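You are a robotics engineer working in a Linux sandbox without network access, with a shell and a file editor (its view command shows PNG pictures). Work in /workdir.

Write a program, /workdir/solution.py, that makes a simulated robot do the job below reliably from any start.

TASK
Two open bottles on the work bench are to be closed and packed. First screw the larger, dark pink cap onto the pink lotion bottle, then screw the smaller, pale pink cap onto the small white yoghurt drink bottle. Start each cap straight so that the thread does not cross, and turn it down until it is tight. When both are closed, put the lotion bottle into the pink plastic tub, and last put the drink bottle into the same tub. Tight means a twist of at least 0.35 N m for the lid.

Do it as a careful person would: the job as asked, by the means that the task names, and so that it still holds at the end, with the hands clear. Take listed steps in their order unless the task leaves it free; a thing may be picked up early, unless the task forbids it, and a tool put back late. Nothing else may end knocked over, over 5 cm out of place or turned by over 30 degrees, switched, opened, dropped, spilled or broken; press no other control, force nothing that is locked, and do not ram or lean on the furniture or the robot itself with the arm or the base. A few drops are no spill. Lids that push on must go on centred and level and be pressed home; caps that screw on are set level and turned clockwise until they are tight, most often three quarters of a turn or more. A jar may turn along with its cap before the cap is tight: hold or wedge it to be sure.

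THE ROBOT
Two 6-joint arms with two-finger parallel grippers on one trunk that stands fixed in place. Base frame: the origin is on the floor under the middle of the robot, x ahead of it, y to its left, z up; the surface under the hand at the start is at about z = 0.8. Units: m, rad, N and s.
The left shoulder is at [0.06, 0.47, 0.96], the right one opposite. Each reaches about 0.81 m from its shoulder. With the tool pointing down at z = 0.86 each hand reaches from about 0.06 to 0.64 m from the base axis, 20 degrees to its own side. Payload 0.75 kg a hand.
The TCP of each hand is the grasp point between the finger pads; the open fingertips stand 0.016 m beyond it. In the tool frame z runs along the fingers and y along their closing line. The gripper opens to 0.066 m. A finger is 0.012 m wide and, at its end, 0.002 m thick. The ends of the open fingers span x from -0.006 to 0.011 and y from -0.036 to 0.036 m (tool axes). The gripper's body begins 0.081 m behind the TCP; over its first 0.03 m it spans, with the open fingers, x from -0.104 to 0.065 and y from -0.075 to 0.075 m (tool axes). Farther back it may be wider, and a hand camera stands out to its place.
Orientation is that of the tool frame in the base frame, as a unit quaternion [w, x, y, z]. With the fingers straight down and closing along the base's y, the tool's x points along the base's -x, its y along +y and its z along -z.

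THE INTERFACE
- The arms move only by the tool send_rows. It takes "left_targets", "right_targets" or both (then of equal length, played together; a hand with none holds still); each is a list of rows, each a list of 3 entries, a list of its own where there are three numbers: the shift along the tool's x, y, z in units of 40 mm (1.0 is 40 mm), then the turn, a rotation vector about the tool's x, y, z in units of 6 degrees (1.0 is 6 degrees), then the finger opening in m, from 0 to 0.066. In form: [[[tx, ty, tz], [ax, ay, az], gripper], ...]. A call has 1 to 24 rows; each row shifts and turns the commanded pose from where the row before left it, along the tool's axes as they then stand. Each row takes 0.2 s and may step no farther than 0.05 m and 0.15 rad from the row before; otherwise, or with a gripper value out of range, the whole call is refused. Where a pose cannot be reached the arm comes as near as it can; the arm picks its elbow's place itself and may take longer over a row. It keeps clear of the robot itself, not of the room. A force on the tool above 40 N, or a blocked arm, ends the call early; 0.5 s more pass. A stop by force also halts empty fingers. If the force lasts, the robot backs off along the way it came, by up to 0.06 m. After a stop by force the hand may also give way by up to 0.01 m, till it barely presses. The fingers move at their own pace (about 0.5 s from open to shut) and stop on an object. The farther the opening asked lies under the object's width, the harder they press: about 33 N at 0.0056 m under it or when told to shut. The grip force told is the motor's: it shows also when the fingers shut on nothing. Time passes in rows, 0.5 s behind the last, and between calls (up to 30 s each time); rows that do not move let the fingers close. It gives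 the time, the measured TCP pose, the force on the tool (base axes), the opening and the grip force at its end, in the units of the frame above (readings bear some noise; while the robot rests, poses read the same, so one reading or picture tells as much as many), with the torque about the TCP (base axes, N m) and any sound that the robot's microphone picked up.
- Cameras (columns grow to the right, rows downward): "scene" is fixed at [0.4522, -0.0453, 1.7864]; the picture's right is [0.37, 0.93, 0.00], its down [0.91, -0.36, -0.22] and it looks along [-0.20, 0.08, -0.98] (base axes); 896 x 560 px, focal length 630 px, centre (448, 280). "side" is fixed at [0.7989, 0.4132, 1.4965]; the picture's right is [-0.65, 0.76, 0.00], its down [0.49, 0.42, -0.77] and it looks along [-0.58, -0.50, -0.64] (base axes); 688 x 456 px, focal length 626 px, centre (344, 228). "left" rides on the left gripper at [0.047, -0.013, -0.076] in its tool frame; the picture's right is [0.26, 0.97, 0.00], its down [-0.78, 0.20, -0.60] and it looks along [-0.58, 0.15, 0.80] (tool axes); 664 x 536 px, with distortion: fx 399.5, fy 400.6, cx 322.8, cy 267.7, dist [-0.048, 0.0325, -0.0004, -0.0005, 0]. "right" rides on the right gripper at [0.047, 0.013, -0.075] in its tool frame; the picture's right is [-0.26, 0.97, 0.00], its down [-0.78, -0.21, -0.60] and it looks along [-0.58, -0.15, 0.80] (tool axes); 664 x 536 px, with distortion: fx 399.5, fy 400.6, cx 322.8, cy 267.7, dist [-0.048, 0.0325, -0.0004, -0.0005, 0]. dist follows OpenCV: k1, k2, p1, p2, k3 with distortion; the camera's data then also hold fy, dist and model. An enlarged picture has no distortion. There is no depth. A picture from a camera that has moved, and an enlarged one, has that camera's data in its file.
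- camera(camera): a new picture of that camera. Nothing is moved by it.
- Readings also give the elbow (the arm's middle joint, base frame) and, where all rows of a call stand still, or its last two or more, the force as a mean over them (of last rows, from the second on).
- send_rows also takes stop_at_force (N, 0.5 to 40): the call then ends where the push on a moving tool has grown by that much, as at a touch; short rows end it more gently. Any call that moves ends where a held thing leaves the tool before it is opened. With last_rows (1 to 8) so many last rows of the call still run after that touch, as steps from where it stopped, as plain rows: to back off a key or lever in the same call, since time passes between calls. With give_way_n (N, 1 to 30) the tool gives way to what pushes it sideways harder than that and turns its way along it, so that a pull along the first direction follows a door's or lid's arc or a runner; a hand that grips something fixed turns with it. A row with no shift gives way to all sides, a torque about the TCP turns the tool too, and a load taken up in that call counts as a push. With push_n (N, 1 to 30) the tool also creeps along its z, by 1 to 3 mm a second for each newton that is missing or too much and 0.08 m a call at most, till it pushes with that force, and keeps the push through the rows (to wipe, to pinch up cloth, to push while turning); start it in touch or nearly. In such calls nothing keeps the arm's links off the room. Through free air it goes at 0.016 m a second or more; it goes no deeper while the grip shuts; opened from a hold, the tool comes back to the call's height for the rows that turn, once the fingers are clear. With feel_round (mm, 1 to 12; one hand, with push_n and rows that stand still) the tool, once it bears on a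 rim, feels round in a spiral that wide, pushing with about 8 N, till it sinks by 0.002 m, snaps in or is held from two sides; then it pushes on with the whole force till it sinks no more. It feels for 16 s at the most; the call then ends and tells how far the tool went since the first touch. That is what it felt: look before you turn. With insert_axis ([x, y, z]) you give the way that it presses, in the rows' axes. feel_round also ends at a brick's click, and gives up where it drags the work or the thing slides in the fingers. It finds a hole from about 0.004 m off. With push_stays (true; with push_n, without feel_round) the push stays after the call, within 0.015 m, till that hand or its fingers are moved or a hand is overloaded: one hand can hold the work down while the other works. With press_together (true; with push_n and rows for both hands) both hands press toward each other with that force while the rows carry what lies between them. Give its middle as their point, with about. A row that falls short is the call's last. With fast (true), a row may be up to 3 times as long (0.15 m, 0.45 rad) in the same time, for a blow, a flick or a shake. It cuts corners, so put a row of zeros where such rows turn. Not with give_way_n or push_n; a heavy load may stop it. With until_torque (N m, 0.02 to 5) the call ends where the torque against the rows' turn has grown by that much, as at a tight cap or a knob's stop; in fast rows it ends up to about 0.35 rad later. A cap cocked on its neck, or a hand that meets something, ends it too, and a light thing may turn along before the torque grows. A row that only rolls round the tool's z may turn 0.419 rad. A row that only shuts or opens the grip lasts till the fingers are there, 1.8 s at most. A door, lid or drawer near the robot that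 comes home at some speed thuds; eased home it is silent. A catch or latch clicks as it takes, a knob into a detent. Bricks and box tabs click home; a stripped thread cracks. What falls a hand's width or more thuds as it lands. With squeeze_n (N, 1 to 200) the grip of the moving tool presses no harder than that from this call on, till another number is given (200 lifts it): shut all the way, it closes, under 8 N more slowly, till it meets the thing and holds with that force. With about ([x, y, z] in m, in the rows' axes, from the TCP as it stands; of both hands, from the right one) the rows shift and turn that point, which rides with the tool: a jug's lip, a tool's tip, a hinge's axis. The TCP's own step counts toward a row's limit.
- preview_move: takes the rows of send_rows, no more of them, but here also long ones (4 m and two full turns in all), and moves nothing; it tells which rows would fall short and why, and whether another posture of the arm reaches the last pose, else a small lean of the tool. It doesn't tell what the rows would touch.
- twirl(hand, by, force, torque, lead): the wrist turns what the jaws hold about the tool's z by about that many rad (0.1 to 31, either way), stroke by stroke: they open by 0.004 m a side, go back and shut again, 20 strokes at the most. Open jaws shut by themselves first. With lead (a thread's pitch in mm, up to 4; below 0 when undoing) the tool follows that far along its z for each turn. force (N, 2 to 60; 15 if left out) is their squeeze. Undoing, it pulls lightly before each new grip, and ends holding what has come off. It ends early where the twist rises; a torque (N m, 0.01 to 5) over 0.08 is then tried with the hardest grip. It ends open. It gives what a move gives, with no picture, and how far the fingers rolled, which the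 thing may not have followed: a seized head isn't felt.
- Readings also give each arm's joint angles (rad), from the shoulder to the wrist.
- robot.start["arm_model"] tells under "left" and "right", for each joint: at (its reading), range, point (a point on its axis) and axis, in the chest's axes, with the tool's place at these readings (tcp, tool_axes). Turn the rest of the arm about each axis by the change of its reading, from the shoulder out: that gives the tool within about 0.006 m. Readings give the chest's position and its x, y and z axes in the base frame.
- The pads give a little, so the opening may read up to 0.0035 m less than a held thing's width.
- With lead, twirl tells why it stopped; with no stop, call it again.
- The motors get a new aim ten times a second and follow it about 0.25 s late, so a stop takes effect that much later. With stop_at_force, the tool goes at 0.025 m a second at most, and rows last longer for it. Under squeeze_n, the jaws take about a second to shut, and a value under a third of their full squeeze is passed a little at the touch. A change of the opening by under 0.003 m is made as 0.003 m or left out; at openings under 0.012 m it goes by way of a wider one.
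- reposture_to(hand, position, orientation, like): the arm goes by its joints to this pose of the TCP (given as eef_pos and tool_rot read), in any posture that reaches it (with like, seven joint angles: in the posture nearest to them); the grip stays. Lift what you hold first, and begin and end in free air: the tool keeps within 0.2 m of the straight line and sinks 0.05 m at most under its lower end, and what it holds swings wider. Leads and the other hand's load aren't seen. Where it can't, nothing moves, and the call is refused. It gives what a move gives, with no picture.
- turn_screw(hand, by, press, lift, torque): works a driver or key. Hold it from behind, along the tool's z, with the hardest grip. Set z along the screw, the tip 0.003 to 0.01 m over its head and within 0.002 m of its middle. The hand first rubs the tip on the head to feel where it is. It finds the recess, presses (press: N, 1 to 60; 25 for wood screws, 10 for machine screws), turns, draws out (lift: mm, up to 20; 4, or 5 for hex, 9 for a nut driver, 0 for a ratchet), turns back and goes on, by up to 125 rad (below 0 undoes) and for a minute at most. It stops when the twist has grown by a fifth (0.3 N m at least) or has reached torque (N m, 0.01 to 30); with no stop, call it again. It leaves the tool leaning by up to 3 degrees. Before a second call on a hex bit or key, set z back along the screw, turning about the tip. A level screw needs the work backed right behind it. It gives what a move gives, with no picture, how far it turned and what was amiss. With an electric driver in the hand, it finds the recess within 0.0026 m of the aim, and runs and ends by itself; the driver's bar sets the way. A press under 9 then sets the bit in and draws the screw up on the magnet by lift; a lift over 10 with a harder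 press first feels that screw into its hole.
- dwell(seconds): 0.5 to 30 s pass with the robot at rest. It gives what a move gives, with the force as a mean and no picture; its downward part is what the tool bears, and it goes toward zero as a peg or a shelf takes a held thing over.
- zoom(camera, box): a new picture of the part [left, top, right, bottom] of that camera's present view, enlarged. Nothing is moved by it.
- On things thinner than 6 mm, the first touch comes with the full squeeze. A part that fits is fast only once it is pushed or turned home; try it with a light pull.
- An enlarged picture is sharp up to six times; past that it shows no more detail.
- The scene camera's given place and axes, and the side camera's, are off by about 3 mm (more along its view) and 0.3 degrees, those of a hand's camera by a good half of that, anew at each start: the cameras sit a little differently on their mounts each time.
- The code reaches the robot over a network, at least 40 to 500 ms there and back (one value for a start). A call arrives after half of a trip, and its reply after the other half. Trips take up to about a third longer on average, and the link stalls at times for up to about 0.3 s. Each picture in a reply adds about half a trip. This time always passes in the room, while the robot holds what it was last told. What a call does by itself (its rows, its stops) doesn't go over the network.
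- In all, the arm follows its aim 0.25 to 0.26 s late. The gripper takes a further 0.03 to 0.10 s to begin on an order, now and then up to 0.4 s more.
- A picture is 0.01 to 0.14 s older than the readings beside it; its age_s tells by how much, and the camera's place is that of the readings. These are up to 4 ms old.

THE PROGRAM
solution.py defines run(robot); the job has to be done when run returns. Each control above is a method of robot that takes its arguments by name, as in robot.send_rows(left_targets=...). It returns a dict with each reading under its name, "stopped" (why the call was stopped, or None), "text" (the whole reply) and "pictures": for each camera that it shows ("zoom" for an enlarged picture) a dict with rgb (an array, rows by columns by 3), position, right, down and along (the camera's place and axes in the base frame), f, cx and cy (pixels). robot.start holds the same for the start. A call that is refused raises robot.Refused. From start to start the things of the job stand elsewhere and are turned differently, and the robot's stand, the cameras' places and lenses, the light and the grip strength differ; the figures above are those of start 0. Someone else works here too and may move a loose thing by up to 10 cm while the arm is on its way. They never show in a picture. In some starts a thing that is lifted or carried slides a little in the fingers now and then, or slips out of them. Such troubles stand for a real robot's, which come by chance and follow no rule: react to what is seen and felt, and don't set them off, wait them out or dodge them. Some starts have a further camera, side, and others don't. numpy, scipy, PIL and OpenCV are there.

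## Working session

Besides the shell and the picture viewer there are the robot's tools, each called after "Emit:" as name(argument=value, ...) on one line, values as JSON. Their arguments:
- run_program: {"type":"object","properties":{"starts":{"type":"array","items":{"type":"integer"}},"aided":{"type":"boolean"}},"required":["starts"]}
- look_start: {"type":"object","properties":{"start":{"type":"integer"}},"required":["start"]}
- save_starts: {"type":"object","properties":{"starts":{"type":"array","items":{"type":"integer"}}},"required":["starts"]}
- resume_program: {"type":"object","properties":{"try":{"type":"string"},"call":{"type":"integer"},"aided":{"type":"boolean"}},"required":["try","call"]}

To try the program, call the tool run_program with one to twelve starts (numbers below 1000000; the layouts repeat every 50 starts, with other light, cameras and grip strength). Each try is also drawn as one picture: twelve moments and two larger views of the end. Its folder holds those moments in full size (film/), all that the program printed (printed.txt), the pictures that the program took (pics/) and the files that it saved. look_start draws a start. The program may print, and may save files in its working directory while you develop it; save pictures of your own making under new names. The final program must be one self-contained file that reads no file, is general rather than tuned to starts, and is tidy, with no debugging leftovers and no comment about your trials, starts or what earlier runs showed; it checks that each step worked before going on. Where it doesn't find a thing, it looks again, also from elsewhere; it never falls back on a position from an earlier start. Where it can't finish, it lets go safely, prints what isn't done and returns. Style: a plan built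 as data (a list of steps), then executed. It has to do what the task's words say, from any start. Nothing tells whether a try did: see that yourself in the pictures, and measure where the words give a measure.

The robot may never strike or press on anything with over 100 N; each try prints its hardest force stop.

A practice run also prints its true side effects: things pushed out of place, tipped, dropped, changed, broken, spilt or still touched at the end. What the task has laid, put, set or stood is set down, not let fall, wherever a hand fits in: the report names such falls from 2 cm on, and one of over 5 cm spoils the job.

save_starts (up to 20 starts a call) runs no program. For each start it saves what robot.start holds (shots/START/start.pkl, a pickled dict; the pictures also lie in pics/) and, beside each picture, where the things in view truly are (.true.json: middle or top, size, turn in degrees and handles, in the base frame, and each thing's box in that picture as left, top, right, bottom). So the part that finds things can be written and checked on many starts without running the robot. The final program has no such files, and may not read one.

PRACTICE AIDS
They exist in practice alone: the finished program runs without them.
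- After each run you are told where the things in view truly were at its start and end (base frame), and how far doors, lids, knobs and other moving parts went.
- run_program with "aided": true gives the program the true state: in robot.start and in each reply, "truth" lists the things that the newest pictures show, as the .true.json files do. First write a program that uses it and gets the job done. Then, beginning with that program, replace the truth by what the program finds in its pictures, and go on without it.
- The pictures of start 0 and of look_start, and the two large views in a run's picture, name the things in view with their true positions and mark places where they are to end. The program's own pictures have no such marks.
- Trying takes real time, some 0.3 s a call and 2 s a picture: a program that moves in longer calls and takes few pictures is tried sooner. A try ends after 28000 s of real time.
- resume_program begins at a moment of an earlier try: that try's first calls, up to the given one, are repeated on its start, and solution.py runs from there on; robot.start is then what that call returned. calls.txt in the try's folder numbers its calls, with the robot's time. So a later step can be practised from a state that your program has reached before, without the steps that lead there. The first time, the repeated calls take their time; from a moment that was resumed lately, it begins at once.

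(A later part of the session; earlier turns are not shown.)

```bash
cd /workdir; cat src/60_world.py src/70_motion.py
```

```text
# ---------------------------------------------------------------- seeing the bench

SHAPES = {"tub": TUB, "lotion bottle": LOTION, "drink bottle": DRINK, "large cap": BIG_CAP, "small cap": SMALL_CAP}
SEARCHED = np.array([(0.2, -0.4), (0.76, 0.4)])


class Bench:
    """The robot, the things of the job, and the looking for them."""

    def __init__(self, robot):
        self.robot, self.estimate = robot, Estimate()
        self.arms = {hand: Arm(self.estimate, hand, robot.start) for hand in SIDE}
        self.things = {name: Body(self.estimate, name, shape) for name, shape in SHAPES.items()}
        self.fixed = {name: picture for name, picture in robot.start["pictures"].items() if name not in SIDE}
        self.cameras = {name: Body(self.estimate, name, None, None, camera_pose(picture), FIXED_CAMERA_ERROR)
                        for name, picture in self.fixed.items()}
        self.cameras.update({hand: arm.camera for hand, arm in self.arms.items()})
        self.surveyed, self.tight = False, set()
        self.wood = dict.fromkeys(self.cameras, np.array([205, 180, 145], np.float32))
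        for name, picture in robot.start["pictures"].items():
            self.view_of(name, picture)

    def known(self, *left_out):
        return [thing for thing in self.things.values() if thing.placed() and thing not in left_out]

    def parts(self, thing):
        """A thing and what is on it."""
        return [thing] + [other for other in self.known() if other.parent is thing]

    def in_tub(self, thing):
        return thing.parent is self.things["tub"]

    def over_tub(self, thing):
        tub = self.things["tub"]
        return tub.placed() and TUB.beside(inward(tub.pose(), thing.pose()[:3, 3])) < 0

    def seen(self, thing, matches):
        """Whether a thing, or what is on it, is among the good matches."""
        return any(matches[part].good for part in self.parts(thing) if part in matches)

    def view_of(self, name, picture):
        """A view with the robot's own parts marked in it."""
        own = self.arms.get(name)
        view = View(picture, self.cameras[name], self.wood[name])
        self.wood[name] = view.wood
        if own and own.load is None and own.width > 0.05 and own.calibrations < 3:
            self.calibrate(own, view)
        for arm in self.arms.values():
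            parts = arm.tool.shape.parts
            for part in parts[:2 * len(FINGER_BLOCKS)] if arm is own else parts:
                view.cover(outward(arm.pose(), part), 0.0007 if arm is own else 0.003)
            bones = arm.bones(arm.angles())
            ball = LINK_RADIUS * unit(np.array(list(itertools.product((-1, 0, 1), repeat=3))))
            for start, end in () if arm is own else zip(bones, bones[1:]):
                view.cover((np.linspace(start, end, 12)[:, None] + ball).reshape(-1, 3), 0.005)
        return view

    def calibrate(self, arm, view):
        """Learn how the hand's camera sits from where it shows the open fingers."""
        covariance = self.estimate.relative(arm.tool, arm.camera)[1]
        match = refine(view, arm.tool.shape, arm.pose(), [], arm.pose(), covariance, 5 if arm.calibrations else 16)
        if match.fit > 0.6:
            self.estimate.correct(arm.tool, arm.camera, match.pose, match.covariance)
            arm.calibrations += 1
            view.pose = arm.camera.pose()
        return match

    def take_in(self, view, thing, match):
        if match.good:
            self.estimate.correct(thing, view.camera, match.pose, match.covariance)
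            view.pose = view.camera.pose()
        return match

    def follow(self, view, thing):
        """Find a thing near where it is thought to be."""
        covariance = self.estimate.relative(thing, view.camera)[1]
        return self.take_in(view, thing, match_near(view, thing.shape, thing.pose(), covariance, self.known(thing)))

    def follow_all(self, view):
        """Find all known things in a view, the plainest first; gives a match for each."""
        shares = {thing: Outline(view, thing.shape, thing.pose(), self.known(thing), most=60).share
                  for thing in self.known()}
        order = sorted((thing for thing in shares if shares[thing] > 0.1), key=lambda thing: -shares[thing])
        matches = {thing: self.follow(view, thing) for thing in order}
        for i, thing in enumerate(order):
            if not matches[thing].good and any(matches[later].good for later in order[i:]):
                matches[thing] = self.follow(view, thing)
        return matches

    def found(self, view, thing):
        """Find a thing that is not where it was thought to be, and then what is on it."""
        match = self.search(view, thing)
        if match and match.good:
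            for part in self.parts(thing)[1:]:
                self.follow(view, part)
        return bool(match and match.good)

    def search(self, view, thing):
        """Look for a thing all over the bench; nothing changes if the view does not show it."""
        shape, others = thing.shape, self.known(*self.parts(thing))
        tile, pitch = (0.14, 0.009) if shape is TUB else (0.07, 0.003)
        within = np.arange(-tile / 2, tile / 2, pitch)
        steps = np.array([(x, y, 0, 0, 0, 0) for x in within for y in within])
        candidates = []
        for x, y in itertools.product(*(np.arange(low + tile / 2, high, tile) for low, high in SEARCHED.T)):
            middle = np.array([x, y, BENCH + shape.height / 2])
            if not view.holds(view.project(middle + steps[:, :3])).any():
                continue
            blur = int(np.clip(round(pitch * view.focal[0] / np.linalg.norm(middle - view.eye)), 1, 10))
            for heading in np.arange(0, np.pi, np.pi / 20 if shape is TUB else np.pi):
                pose = frame((x, y, BENCH), about_z(heading))
                scores = promise(view, shape, pose, others, steps, blur)
                candidates.append((scores.max(), moved(pose, steps[scores.argmax()]), blur))
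        matches = []
        for _, pose, blur in sorted(candidates, key=lambda candidate: -candidate[0])[:5]:
            with supposing(thing, pose):
                matches.append(refine(view, shape, pose, self.known(thing), pose, ROUGHLY, 1.5 * blur + 2))
        matches = [match for match in matches if match.good and match.outline.share > 0.3]
        if not matches:
            return None
        best = max(matches, key=lambda match: match.fit * match.paint)
        thing.settle(None, frame((*best.pose[:2, 3], BENCH), about_z(turn_of(best.pose[:3, :3])[2])), ON_BENCH)
        covariance = self.estimate.relative(thing, view.camera)[1]
        return self.take_in(view, thing, refine(view, shape, best.pose, self.known(thing), thing.pose(), covariance, 3))

    # ------------------------------------------------------------ looking

    def look(self, arm):
        """Take a picture with a hand's camera and find the known things in it."""
        return self.follow_all(self.view_of(arm.hand, self.robot.camera(camera=arm.hand)["pictures"][arm.hand]))

    def sight(self, arm, *needed):
        """Look with a hand's camera, and make sure of the things that are needed."""
        view = self.view_of(arm.hand, self.robot.camera(camera=arm.hand)["pictures"][arm.hand])
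        matches = self.follow_all(view)
        for thing in needed:
            if not self.seen(thing, matches):
                self.doubt(thing, 4)
                self.doubt(arm.tool, 4)
                if not [part for part in self.parts(thing) if self.follow(view, part).good]:
                    raise Trouble(f"the {thing.name} is not where it was")

    def watch(self, thing):
        """Look at a thing with the fixed cameras, and make sure of it if any of them can show it."""
        around = outward(thing.pose(), 1.6 * thing.shape.hull())
        views = filter(None, (self.zoom(name, around) for name in sorted(self.fixed)))
        matches = [self.follow_all(view).get(thing) for view in views]
        if any(match and match.in_view for match in matches) and not any(match and match.good for match in matches):
            raise Trouble(f"the {thing.name} is not where it was")

    def doubt(self, thing, scale=1.0):
        """Allow for a thing having been nudged on the bench, or having slid in the fingers or on its neck."""
        self.estimate.fade(thing, 1.0, scale**2 * thing.play)

    def zoom(self, name, points):
        """A view from a fixed camera that is enlarged round some points; None if it does not show them."""
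        whole = View(self.fixed[name], self.cameras[name], self.wood[name])
        pixels = whole.project(points)
        low, high = np.maximum(pixels.min(0), 0), np.minimum(pixels.max(0), whole.size)
        if np.any(high - low < 12):
            return None
        return self.view_of(name, self.robot.zoom(camera=name, box=[int(v) for v in (*low, *high)])["pictures"]["zoom"])

    # ------------------------------------------------------------ room to move

    def clearance(self, arm, angles, ignored=(), hand=None):
        """The least distance of an arm with its load, at these joint angles, from the stand and the things."""
        hand, pose = hand or arm.tool.shape, arm.pose_at(angles)
        points, radii = self.bulk(arm, angles, hand)
        least = np.hypot(np.maximum(points[:, 0] - STAND_FRONT, 0), np.maximum(points[:, 2] - radii - STAND_TOP, 0)).min()
        for thing in self.known(*ignored, *self.riding(arm)):
            local = inward(thing.pose(), points)
            near = np.hypot(local[:, 0], local[:, 1]) < thing.shape.radius + 0.08
            least = (thing.shape.distance(local[near]) - radii[near]).min(initial=least)
            if thing.shape is TUB and least < 0.02:
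                least = min(least, hand.distance(inward(pose, outward(thing.pose(), TUB_RIM))).min())
        return least

    def freedom(self, arm, angles):
        """The same, but also from the bench and the other arm."""
        points, radii = self.bulk(arm, angles, arm.tool.shape)
        other = self.other(arm)
        local = inward(other.pose(), points)
        near = np.linalg.norm(local + 0.1 * UP, axis=1) < 0.22
        start, end = other.bones(other.angles())[2:]
        along = np.clip((points - start) @ (end - start) / FOREARM**2, 0, 1)[:, None]
        return min((other.tool.shape.distance(local[near]) - radii[near]).min(initial=self.clearance(arm, angles)),
                   (np.linalg.norm(points - start - along * (end - start), axis=1) - radii).min() - LINK_RADIUS,
                   (points[:, 2] - radii).min() - BENCH)

    def bulk(self, arm, angles, hand):
        """Points of the hand, its load and the forearm, and the radius round each."""
        pose = arm.pose_at(angles)
        points = np.vstack([outward(pose, hand.hull())]
                           + [outward(pose @ inverse(arm.pose()) @ thing.pose(), thing.shape.hull())
                              for thing in self.riding(arm)])
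        return (np.vstack([points, np.linspace(*arm.bones(angles)[2:], 16)]),
                np.r_[np.zeros(len(points)), np.full(16, LINK_RADIUS)])

    def riding(self, arm):
        return [thing for thing in self.known() if self.carrier(thing) is arm]

    def other(self, arm):
        return next(other for other in self.arms.values() if other is not arm)

    def carrier(self, thing):
        """The arm that a thing rides on, if any."""
        while thing.parent is not None and thing in self.things.values():
            thing = thing.parent
        return next((arm for arm in self.arms.values() if arm.tool is thing), None)

    # ------------------------------------------------------------ moving

    def take(self, reply, moving):
        """Take in the readings after a move, and see to it that nothing has left the fingers."""
        for arm in self.arms.values():
            arm.take_readings(reply)
        stopped = reply["stopped"] or ("out of reach" if "out of reach" in reply["text"] else None)
        if stopped:
            moving.aim = moving.joints.read
        for arm in self.arms.values():
            if arm.load and arm.width < EMPTY:
                lost, arm.load = arm.load, None
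                if lost.parent is arm.tool:
                    lost.settle(None, None, ON_BENCH)
                raise Trouble(f"the {lost.name} has slipped out of the {arm.hand} hand")
        return stopped

    def send(self, arm, rows, **options):
        for first in range(0, len(rows), ROWS_A_CALL):
            targets = {arm.hand + "_targets": rows[first:first + ROWS_A_CALL]}
            if stopped := self.take(self.robot.send_rows(**targets, **options), arm):
                return stopped
        return None

    def drive(self, arm, path, **options):
        """Move through a list of true joint angles; tells why the arm stopped, if it did."""
        before, (rows, aim) = arm.joints.read, arm.rows(path)
        stopped = self.send(arm, rows, **options)
        if not stopped:
            arm.note_move(before, aim)
        return stopped

    def reposture(self, arm, angles):
        """Move by the joints, as is needed where the wrist straightens on the way."""
        joints = angles - arm.joints.offsets
        aim = joints + arm.softness(joints)[0]
        pose = links(arm.hand, aim)[0]
        x, y, z, w = Rotation.from_matrix(pose[:3, :3]).as_quat()
        reply = self.robot.reposture_to(hand=arm.hand, position=pose[:3, 3].tolist(), orientation=[w, x, y, z],
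                                        like=np.insert(aim, 2, 0).tolist())
        arm.aim = aim
        return self.take(reply, arm)

    def set_fingers(self, arm, opening, **options):
        arm.opening = float(np.clip(opening, 0, FULL_OPENING))
        return self.send(arm, [row(opening=arm.opening)], **options)

    def command(self, arm, aim, turn=0.135):
        """Give the joints a new aim, as it is, with at most that much turn a row."""
        stopped = self.send(arm, arm.rows_through([arm.aim, aim], turn))
        if not stopped:
            arm.aim = aim
        return stopped

    def roll(self, arm, angle, pace, sink=0.0):
        """Turn the hand about its own axis, clockwise as seen from behind, while it sinks by so much."""
        step = -SIDE[arm.hand] * angle * ROLL + sink * arm.sinking(arm.angles())
        return self.command(arm, arm.aim + step, pace)

    def rest(self, arm, sinking=0.0):
        """Take back the command's lead, so that the soft joints do not creep on, or only downward."""
        gravity, friction = arm.softness(arm.joints.read)
        return self.command(arm, arm.joints.read + gravity + sinking * friction * SHOULDER)

    def straight_path(self, arm, goal, speed, like=None):
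        """True joint angles, row by row, that take the tool straight to a pose; None if out of reach."""
        angles = arm.angles() if like is None else like
        start = arm.pose_at(angles)
        step, path = step_between(start, goal), []
        for share in eased(max(np.linalg.norm(step[:3]), 0.25 * np.linalg.norm(step[3:])) / (speed * ROW_TIME)):
            angles = arm.angles_for(moved(start, share * step), angles)
            if angles is None:
                return None
            path.append(angles)
        return path

    def slide(self, arm, goal, speed=0.08, **options):
        """Move the tool straight to a pose."""
        path = self.straight_path(arm, goal, speed)
        if path is None:
            raise Trouble(f"the {arm.hand} arm does not reach that far")
        return self.drive(arm, path, **options)

    def reach(self, arm, goal, speed=0.08, leeway=1.0):
        """Move straight to a pose, and make up for what the soft joints leave undone."""
        for _ in range(5):
            stopped = self.slide(arm, goal, speed)
            if off_by(arm.pose(), goal) < leeway:
                return
        if stopped:
            raise Trouble(f"the {arm.hand} arm was stopped on its way")

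    def leg(self, arm, start, end, speed=0.15):
        """True joint angles, row by row, evenly from one posture to another."""
        sweep = joint_motions(arm.hand, (start + end) / 2, arm.pose_at(start)[:3, 3]) @ (end - start)
        length = max(np.linalg.norm(sweep * np.repeat((1, 0.3), 3)) / (speed * ROW_TIME), np.abs(end - start).sum() / 0.22)
        return [start + share * (end - start) for share in eased(length)] if length > 0.01 else []

    def route(self, arm, goal):
        """Legs that lead through free air to the goal angles, over things where need be."""
        start, lift = arm.angles(), PITCH_JOINT - SHOULDER
        leaving, arriving = unstretching(start), unstretching(goal)[::-1]
        lifts = sorted(itertools.product((0, 0.1, 0.2, 0.35, 0.5), repeat=2), key=sum)
        detours = [[leaving[-1] + first * lift, *between, arriving[0] + last * lift]
                   for between in ([], [PARKED]) for first, last in lifts]
        ends = [(arm.pose_at(angles)[:3, 3], self.freedom(arm, angles) - 0.002) for angles in (start, goal)]

        def free(angles, margin):
            place = arm.pose_at(angles)[:3, 3]
            return self.freedom(arm, angles) > min(margin, *(room + 0.25 * np.linalg.norm(place - end)
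                                                               for end, room in ends))

        limits = JOINT_LOW + arm.joints.offsets + 0.08, JOINT_HIGH + arm.joints.offsets - 0.08
        for margin, vias in itertools.product((0.04, 0.025, 0.012, 0.003), detours):
            corners = [start, *np.clip([*leaving[1:], *vias, *arriving[:-1]], *limits), goal]
            legs = [self.leg(arm, a, b) for a, b in zip(corners, corners[1:])]
            if all(free(angles, margin) for leg in legs for angles in leg):
                return [leg for leg in legs if leg]
        raise Trouble(f"no free way for the {arm.hand} arm")

    def fly(self, arm, pose):
        """Go through free air to a pose."""
        angles = arm.angles_for(pose, PARKED)
        if angles is None:
            raise Trouble(f"the {arm.hand} arm does not reach that far")
        self.travel(arm, angles)

    def travel(self, arm, goal):
        """Go through free air to the goal angles."""
        for _ in range(6):
            for leg in self.route(arm, goal):
                wrist = np.array([arm.angles(), *leg])[:, 4] - arm.joints.offsets[4]
                straightens = wrist.min() < 0.15 and wrist.max() > -0.15
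                if self.reposture(arm, leg[-1]) if straightens else self.drive(arm, leg):
                    break
            if np.abs(step_between(arm.pose(), arm.pose_at(goal)) * np.repeat((1, 0.15), 3)).max() < 0.018:
                return
        raise Trouble(f"the {arm.hand} arm does not get where it should")

    def come_to(self, arm, goal, needed, leeway=1.0):
        """Go to a pose that is worked out anew after each look, till a look bears it out."""
        for _ in range(4):
            self.reach(arm, goal(), leeway=leeway)
            self.sight(arm, *needed)
            if off_by(arm.pose(), goal()) < 1.5 * leeway:
                return
        if off_by(arm.pose(), goal()) > 3 * leeway:
            raise Trouble(f"the {arm.hand} hand does not come near enough to its place")

    def raised(self, arm, pose, height):
        """The pose from which the shoulder alone brings the hand down by a height to this pose."""
        angles = arm.angles_for(pose)
        if angles is None:
            raise Trouble(f"the {arm.hand} arm does not reach that far")
        return arm.pose_at(angles - height * arm.sinking(angles))

    def lower(self, arm, goal, short):
        """Line the fingertips up with a goal by the wrist and sink by the shoulder till they are `short` of it.

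        The waist and the elbow stay at rest, so that their friction cannot spoil the aim.
        """
        angles, tip = arm.angles(), outward(arm.pose(), UP * FINGERTIP)
        motions, step = joint_motions(arm.hand, angles, tip)[:3], np.zeros(6)
        step[[1, 3, 4]] = np.linalg.solve(motions[:, [1, 3, 4]], outward(goal, UP * FINGERTIP) - tip)
        step[1] = max(step[1] + short / motions[2, 1], 0)
        if self.drive(arm, [angles + share * step for share in eased(np.linalg.norm(motions @ step) / 0.003)]):
            raise Trouble(f"the {arm.hand} arm was stopped on its way")
```

```bash
cd /workdir; cat src/80_plan.py; cat dev.py
```

```text
# ---------------------------------------------------------------- where the hands can work

@dataclass(frozen=True)
class Closure:
    """A bottle with its cap, and the hand that turns the cap. Heights count from the bottle's foot."""
    bottle: str
    cap: str
    capper: str
    waist: float        # where the other hand holds the bottle
    start: float        # the cap's lower edge when it rests on the start of the thread
    home: float         # the cap's lower edge when it is screwed home
    fingers: float      # the fingertips' height while they turn the cap
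    spare: float        # the fingertips' height over the bench as they take the cap

    @property
    def holder(self):
        return "right" if self.capper == "left" else "left"


LOTION_CLOSURE = Closure("lotion bottle", "large cap", "left", waist=0.066, start=0.1045, home=0.1, fingers=0.107, spare=0.005)
DRINK_CLOSURE = Closure("drink bottle", "small cap", "right", waist=0.063, start=0.0993, home=0.097, fingers=0.0975, spare=0.0015)
CLOSURES = (LOTION_CLOSURE, DRINK_CLOSURE)
BOTTLES = {closure.bottle: closure for closure in CLOSURES}

ROOM = 0.008
PAD = np.array([0.003, 0.0, 0.011])
HOLDING_LEAN, HOLDING_PAD = np.radians(83), np.array([0.0, 0.0, 0.007])
HOLDING_APPROACH = ((0.058, 0.035), (0.045, 0.0), (0.0, 0.0))
WORK_SPOTS = [np.array([x, y, BENCH]) for x in np.arange(0.27, 0.46, 0.02) for y in np.arange(-0.22, 0.21, 0.02)]
TUB_SPOTS = [np.array([end * x, y, TUB.floor])
             for end in (1, -1) for x in (0.014, 0.021, 0.028, 0.035, 0.042) for y in (0, -0.008, 0.008)]


def bearing(hand, pose):
    x, y, _ = pose[:3, 3] - shoulder_of(hand)
    return np.arctan2(y, x)


def grip_on(pose, height, axes, pad):
    """The tool's pose that puts a point of the hand at a height on the axis of a thing."""
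    axes = turned(np.cross(UP, pose[:3, 2])) @ axes
    return frame(outward(pose, UP * height) - axes @ pad, axes)


def backed(pose, back, up=0.0):
    return moved(pose, UP * up - pose[:3, 2] * back)


def cap_grip(arm, pose, height, roll, off_axis=0.0):
    """Fingers straight down, with their tips at a height on a thing."""
    return grip_on(pose, height, pointing(bearing(arm.hand, pose), 0, roll), np.array([off_axis, 0, FINGERTIP]))


def side_grip(pose, height, heading):
    return grip_on(pose, height, pointing(heading, HOLDING_LEAN), HOLDING_PAD)


def top_of(bench, closure):
    """Where a bottle is carried: the height and the width of its cap, or else of its neck."""
    bottle, cap = bench.things[closure.bottle], bench.things[closure.cap]
    if cap.parent is bottle:
        return closure.home + 0.63 * cap.shape.height, 2 * cap.shape.radius
    return bottle.shape.height - 0.004, 2 * bottle.shape.profile[-1, 0]


def top_grip(bench, closure, pose, heading, lean):
    return grip_on(pose, top_of(bench, closure)[0], pointing(heading, lean), PAD)


def room_at(bench, arm, poses, opening, ignored):
    """The least clearance at some poses; below zero if the arm cannot take one of them well."""
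    postures = [arm.angles_for(pose, PARKED) if wrist_reach(arm.hand, pose) < EASY_REACH else None for pose in poses]
    if any(angles is None or abs(angles[4] - arm.joints.offsets[4]) < 0.2 for angles in postures):
        return -1.0
    hand = Hand(arm.hand, opening)
    return min(bench.clearance(arm, angles, ignored, hand) for angles in postures)


def roomiest(choices, room_of, ample=0.02):
    """The first choice with ample room, or else the roomiest that has enough, or else None."""
    best, most = None, ROOM
    for choice in choices:
        room = room_of(choice)
        if room > most:
            best, most = choice, room
        if room > ample:
            break
    return best


def fanned(step, widest):
    """Angles to both sides, the smallest first."""
    return [0.0] + [sign * angle for angle in np.arange(step, widest + step / 2, step) for sign in (1, -1)]


def taking_roll(bench, closure):
    """The hand's roll for taking the cap off the bench."""
    arm, cap = bench.arms[closure.capper], bench.things[closure.cap]
    return roomiest(fanned(0.2, 2.6), lambda roll: room_at(
        bench, arm, [cap_grip(arm, cap.pose(), closure.spare + up, roll) for up in (0, 0.03, 0.06)],
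        2 * cap.shape.radius + 0.018, [cap]))


def holding_heading(bench, closure):
    """The heading from which the other hand comes to hold the bottle."""
    arm, pose = bench.arms[closure.holder], bench.things[closure.bottle].pose()
    return roomiest([bearing(arm.hand, pose) + angle for angle in fanned(0.15, 0.9)], lambda heading: room_at(
        bench, arm, [backed(side_grip(pose, closure.waist, heading), *way) for way in HOLDING_APPROACH],
        FULL_OPENING, bench.parts(bench.things[closure.bottle])))


def workable(bench, closure):
    """Whether both hands have the room and the reach to close the bottle where it stands."""
    arm, bottle, cap = bench.arms[closure.capper], bench.things[closure.bottle], bench.things[closure.cap]
    poses = [cap_grip(arm, bottle.pose(), bottle.shape.height + 0.045, 0.0)]
    poses += [cap_grip(arm, bottle.pose(), closure.fingers, roll) for roll in np.linspace(-2.4, 2.4, 7)]
    with supposing(cap, None):
        if room_at(bench, arm, poses, 0.052, [bottle]) < ROOM or holding_heading(bench, closure) is None:
            return False
    return cap.parent is not None or taking_roll(bench, closure) is not None


def lifting_heading(bench, closure, arm, lean):
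    """The heading from which a leaning hand takes the bottle by its top."""
    pose, opening = bench.things[closure.bottle].pose(), top_of(bench, closure)[1] + 0.018
    return roomiest([bearing(arm.hand, pose) + angle for angle in fanned(0.25, 1.0)], lambda heading: room_at(
        bench, arm, [backed(top_grip(bench, closure, pose, heading, lean), *way) for way in ((0, 0), (0, 0.02), (0.05, 0.02))],
        opening, bench.parts(bench.things[closure.bottle])))


@dataclass
class Shift:
    """How a bottle is carried just over the bench to another spot."""
    closure: Closure
    arm: Arm
    lean: float
    heading: float
    spot: np.ndarray


def way_to(bench, closure, spot):
    """A shift of a bottle straight to a spot, or None if there is no room for one."""
    bottle = bench.things[closure.bottle]
    parts, start = bench.parts(bottle), bottle.pose()[:3, 3]
    places = [frame(point) for point in np.linspace(start, spot, int(np.linalg.norm(spot - start) / 0.02) + 2)]
    hull = np.vstack([outward(place, bottle.shape.hull()) for place in places[1:]])
    if any(thing.shape.distance(inward(thing.pose(), hull)).min() < 1.5 * ROOM for thing in bench.known(*parts)):
        return None
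    for lean, arm in itertools.product(np.radians((15, 25, 35, 45)), bench.arms.values()):
        heading = lifting_heading(bench, closure, arm, lean)
        if heading is not None and room_at(bench, arm, [backed(top_grip(bench, closure, place, heading, lean), 0, 0.008)
                                                        for place in places], 0.05, parts) > ROOM:
            return Shift(closure, arm, lean, heading, spot)
    return None


def helpful_shift(bench, closures, suits):
    """The shortest shift of one of these bottles after which the bench suits, or None."""
    for closure in closures:
        bottle = bench.things[closure.bottle]
        for spot in sorted(WORK_SPOTS, key=lambda spot: np.linalg.norm(spot - bottle.pose()[:3, 3])):
            with supposing(bottle, frame(spot)):
                if not suits():
                    continue
                safely = all(with_offset(bottle, spot + offset, suits) for offset in on_circle(0.008, 0, CIRCLE[::40]))
            shift = safely and way_to(bench, closure, spot)
            if shift:
                return shift
    return None


def with_offset(bottle, spot, suits):
    with supposing(bottle, frame(spot)):
        return suits()


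@dataclass
class Stowing:
    """How a bottle goes into the tub: to which spot in it, and how far over the floor it is let go."""
    cost: float
    arm: Arm
    spot: np.ndarray
    heading: float
    lean: float
    gap: float
    reach: float


def least_lean(hand, point, heading, reach=EASY_REACH):
    """How far the hand must lean toward a heading for its pads to reach a point; 90 degrees if no lean will do."""
    leans = np.linspace(0, np.pi / 2, 91)
    wrists = point - (HAND_LENGTH + PAD[2]) * on_circle(np.sin(leans), -np.cos(leans), heading)
    return leans[np.linalg.norm(wrists - shoulder_of(hand), axis=1) < reach - 0.002].min(initial=np.pi / 2)


def stowing_at(bench, closure, spot, taken):
    """The gentlest way to stand a bottle on a spot in the tub, beside the bottles on the spots taken.

    Far out, the hand has to lean so much that the rim keeps it from bringing the bottle quite down.
    """
    tub, (height, width) = bench.things["tub"].pose(), top_of(bench, closure)
    place, stands = frame(outward(tub, spot)), bench.things[closure.bottle].pose()
    ways = []
    for arm in bench.arms.values():
        hull = Hand(arm.hand, width + 0.007).hull()
        hull = hull[hull[:, 2] > -0.1]
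        fetching = least_lean(arm.hand, outward(stands, UP * (height + 0.02)), bearing(arm.hand, stands))
        for angle, reach in itertools.product(fanned(0.13, 0.8), (EASY_REACH, FULL_REACH)):
            heading = bearing(arm.hand, place) + angle
            needed = max(0.2, least_lean(arm.hand, outward(place, UP * (height + 0.01)), heading, reach))
            for lean in {needed, max(needed, fetching)}:
                if lean < 1.05:
                    points = inward(tub, outward(grip_on(place, height, pointing(heading, lean), PAD), hull))
                    gap, wide_gap = (headroom_lacking(points, taken, margin) for margin in (0.004, 0.011))
                    cost = (gap + 0.3 * (wide_gap - gap) + 0.001 * abs(angle) + 0.1 * abs(spot[1])
                            + 0.004 * (lean < fetching) + 0.1 * (reach - EASY_REACH))
                    ways.append(Stowing(cost, arm, spot, heading, lean, gap, reach))
    return min(ways, key=lambda way: way.cost, default=None)


def headroom_lacking(points, taken, margin):
    """How far points in the tub's frame must rise to keep a margin from its rim and the bottles in it."""
    beside = [(np.abs(TUB.beside(points * (1, 1, 0) + UP * TUB.height) + TUB.wall / 2) - TUB.wall / 2, TUB.height)]
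    beside += [(np.linalg.norm((points - spot)[:, :2], axis=1) - BIG_CAP.radius, 0.125) for spot in taken]
    return max((top + np.sqrt(margin**2 - np.maximum(side[side < margin], 0) ** 2) - points[side < margin, 2]).max(initial=0)
               for side, top in beside)


def best_stowing(bench, closures, taken):
    """The gentlest way for the first of some bottles, with a thought for those that follow."""
    ways = [stowing_at(bench, closures[0], spot, taken) for spot in TUB_SPOTS
            if all(np.linalg.norm((spot - other)[:2]) > 0.055 for other in taken)]
    best = None
    for way in sorted(filter(None, ways), key=lambda way: way.cost):
        if closures[1:] and (best is None or way.cost < best.cost):
            following = best_stowing(bench, closures[1:], [*taken, way.spot])
            way.cost = np.hypot(way.cost, following.cost if following else 1.0)
        if best is None or way.cost < best.cost:
            best = way
    return best


def carrying(arm, place, axes):
    """The tool's pose, with about these axes, that gives its load a place and the axis of that place."""
    held = arm.load.place
    axes = turned(np.cross(axes @ held[:3, 2], place[:3, 2])) @ axes
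    axes = turned(np.cross(axes @ held[:3, 2], place[:3, 2])) @ axes
    return frame(place[:3, 3] - axes @ held[:3, 3], axes)


def held_over(arm, foot, heading, reach):
    """The tool's pose that holds a bottle by its top with the foot at a point, as upright as a reach allows."""
    lean = np.arccos(np.clip(-arm.load.place[2, 2], -1, 1))

    def tilted(tilt):
        return carrying(arm, frame(foot, about_z(heading) @ about_y(-tilt)), pointing(heading, lean + tilt))

    tilts = np.linspace(0.8, 0, 41)
    reaches = np.maximum.accumulate([wrist_reach(arm.hand, tilted(tilt)) for tilt in tilts])
    return tilted(np.interp(reach, reaches, tilts))
"dev harness: counts calls, keeps overlays and checkpoints"
import core, pickle, os, sys, cv2, time, traceback
from dbg import *
def names_of(T):
    out={}
    for t in T or []:
        if 'centre' in t and 'size' in t:
            n=t['name']; k='lot' if n.startswith('lotion') else 'dri' if n.startswith('yog') else 'tub' if 'strainer tub' in n else ('lar' if max(t['size'])>0.036 else 'sma') if n=='lid' else None
            if k and t['centre'][2]<1.38 and t['centre'][0]<0.8: out[k]=t
    return out
def one(k,t): return f"{k} {t['centre'][0]*1e3:.0f},{t['centre'][1]*1e3:.0f},{t['foot_top_z'][0]*1e3:.0f} y{t['yaw']:.0f} t{t['tilt']}"
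class Rec:
    def __init__(s,robot,n=0):
        s._r=robot; s.start=robot.start; s.Refused=robot.Refused; s.n=n; s.truth=robot.start.get('truth'); s.last=robot.start; s.T=names_of(s.truth); s.b=None; s.held=set()
    def __getattr__(s,name):
        f=getattr(s._r,name)
        def call(**k):
            r=f(**k); s.n+=1
            if r.get('truth'):
                s.truth=r['truth']; held={t.name[:3] for t in s.b.things.values() if s.b.carrier(t)} if s.b else set()
                for key,t in names_of(s.truth).items():
                    o=s.T.get(key)
                    if o and key not in held|s.held and (np.linalg.norm(np.subtract(o['centre'],t['centre']))>0.004 or abs(o['tilt']-t['tilt'])>4): print(f'  [{s.n}] MOVED',one(key,o),'->',one(key,t))
                    s.T[key]=t
                s.held=held
            if 'left_eef_pos' in r: s.last=r
            if r.get('stopped'): print(f'  [{s.n}] STOP',r['stopped'][:110])
            extra=[l for l in r.get('text','').split('\n') if l and not l.startswith(('left_','right_','time_s','chest','left joints','right joints','stops so far','stopped in'))]
            if extra and name not in('camera','zoom'): print(f'  [{s.n}] TEXT',' | '.join(extra)[:300])
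            return r
        return call
def watch(rec):
    os.makedirs('ov',exist_ok=True)
    fa=core.Bench.follow_all; vo=core.Bench.view_of; se=core.Bench.search
    def view_of(b,name,pic):
        v=vo(b,name,pic); v.tag=f'{rec.n:03d}_{name}'; v.M={}; return v
    def note(v,M):
        v.M.update({k:m for k,m in M.items() if m}); cv2.imwrite(f'ov/{v.tag}.jpg',draw(v,v.M.values(),1,text=v.tag))
    def follow_all(b,v,*a,**k):
        M=fa(b,v,*a,**k); note(v,M); print(f'  {v.tag}',' '.join(f'{t.name[:3]}:{say(m)}' for t,m in M.items()),rel(b)); return M
    def search(b,v,t,*a,**k):
        m=se(b,v,t,*a,**k); note(v,{t:m}); print(f'  {v.tag} search {t.name} {say(m)}',(t.pose()[:3,3]*1000).round() if m else '',one('true',rec.T[t.name[:3]]) if t.name[:3] in rec.T else ''); return m
    core.Bench.view_of=view_of; core.Bench.follow_all=follow_all; core.Bench.search=search
def save(b,name,extra=None):
    r=b.robot; b.robot=None; pickle.dump((b,r.n,extra),open(f'ck_{r.n}.pkl','wb')); b.robot=r
def load(robot,run,n):
    b,n,extra=pickle.load(open(glob.glob(f'/workdir/runs/{run}*/ck_{n}.pkl')[0],'rb')); b.robot=Rec(robot,n); b.robot.b=b; watch(b.robot); return b
def fresh(robot):
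    rec=Rec(robot); watch(rec); rec.b=core.Bench(rec); return rec.b
def err(a,b): s=step_between(b,a); return np.r_[s[:3]*1000,np.degrees(s[3:])]
def tr(b,*names): return ' | '.join(one(k,t) for k,t in b.robot.T.items() if not names or k in names)
def rel(b):
    "estimated and true place of a cap over its bottle"
    out=''
    for c in core.CLOSURES:
        bot,cap=b.things[c.bottle],b.things[c.cap]
        if not bot.placed() or not cap.placed() or b.carrier(bot) is None or cap in b.tight: continue
        e=(cap.pose()[:3,3]-outward(bot.pose(),UP*bot.shape.height))*1e3
        if np.abs(e).max()>70: continue
        tb,tc=b.robot.T.get(c.bottle[:3]),b.robot.T.get(c.cap[:3])
        out+=f' est {e.round(1)} t{np.degrees(core.cap_on_neck(bot,cap)[1]):.1f} bt{np.degrees(tilt_of(bot.pose())):.1f}'
        if tb and tc: out+=f" true {(np.array([*tc['centre'][:2],tc['foot_top_z'][0]])-[*tb['centre'][:2],tb['foot_top_z'][0]+bot.shape.height])*1e3} ct{tc['tilt']} bt{tb['tilt']} bz{tb['foot_top_z'][0]*1e3:.0f}"
    return out
_attempt=core.attempt
def attempt(b,text,action,*a):
    print(f'=== {text} call {b.robot.n} t {b.robot.last["time_s"]}'); save(b,text); return _attempt(b,text,action,*a)
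core.attempt=attempt
def play(b):
    try: core.carry_out(b)
    except Exception: print('CRASH'); traceback.print_exc(file=sys.stdout)
    print('END',b.robot.n,b.robot.last['time_s'],f'cpu {time.process_time():.0f}',tr(b))
_wind=core.wind
def wind(b,arm):
    ro=core.Bench.roll; T=[]
    def roll(b,*a,**k): r=ro(b,*a,**k); T.append(f'{arm.moment[2]*100:.0f}/{b.other(arm).moment[2]*100:.0f}'); return r
    core.Bench.roll=roll
    try: return _wind(b,arm)
    finally: core.Bench.roll=ro; print('  WIND',' '.join(T))
core.wind=wind
_shift=core.shift_bottle
def shift_bottle(b,s):
    print(f'  SHIFT {s.closure.bottle} {s.arm.hand} lean {np.degrees(s.lean):.0f} from {(b.things[s.closure.bottle].pose()[:2,3]*1e3).round()} to {(s.spot[:2]*1e3).round()} call {b.robot.n}'); _shift(b,s); print('   shifted',tr(b,s.closure.bottle[:3]))
core.shift_bottle=shift_bottle
_ps=core.planned_stowing
def planned(b,c): w=_ps(b,c); print(f'  STOW {w.arm.hand} {w.spot*1e3} head {np.degrees(w.heading):.0f} lean {np.degrees(w.lean):.0f} gap {w.gap*1e3:.0f} reach {w.reach}'); return w
core.planned_stowing=planned
_lg=core.let_go
def let_go(b,arm,*a,**k):
    if arm.load and arm.load.parent is arm.tool: print(f'  LETGO est {(arm.load.pose()[:3,3]*1e3).round()} t{np.degrees(tilt_of(arm.load.pose())):.0f} true',tr(b,arm.load.name[:3]))
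    _lg(b,arm,*a,**k)
core.let_go=let_go
def start_log(): sys.stdout=open('log.txt','w',buffering=1)
```

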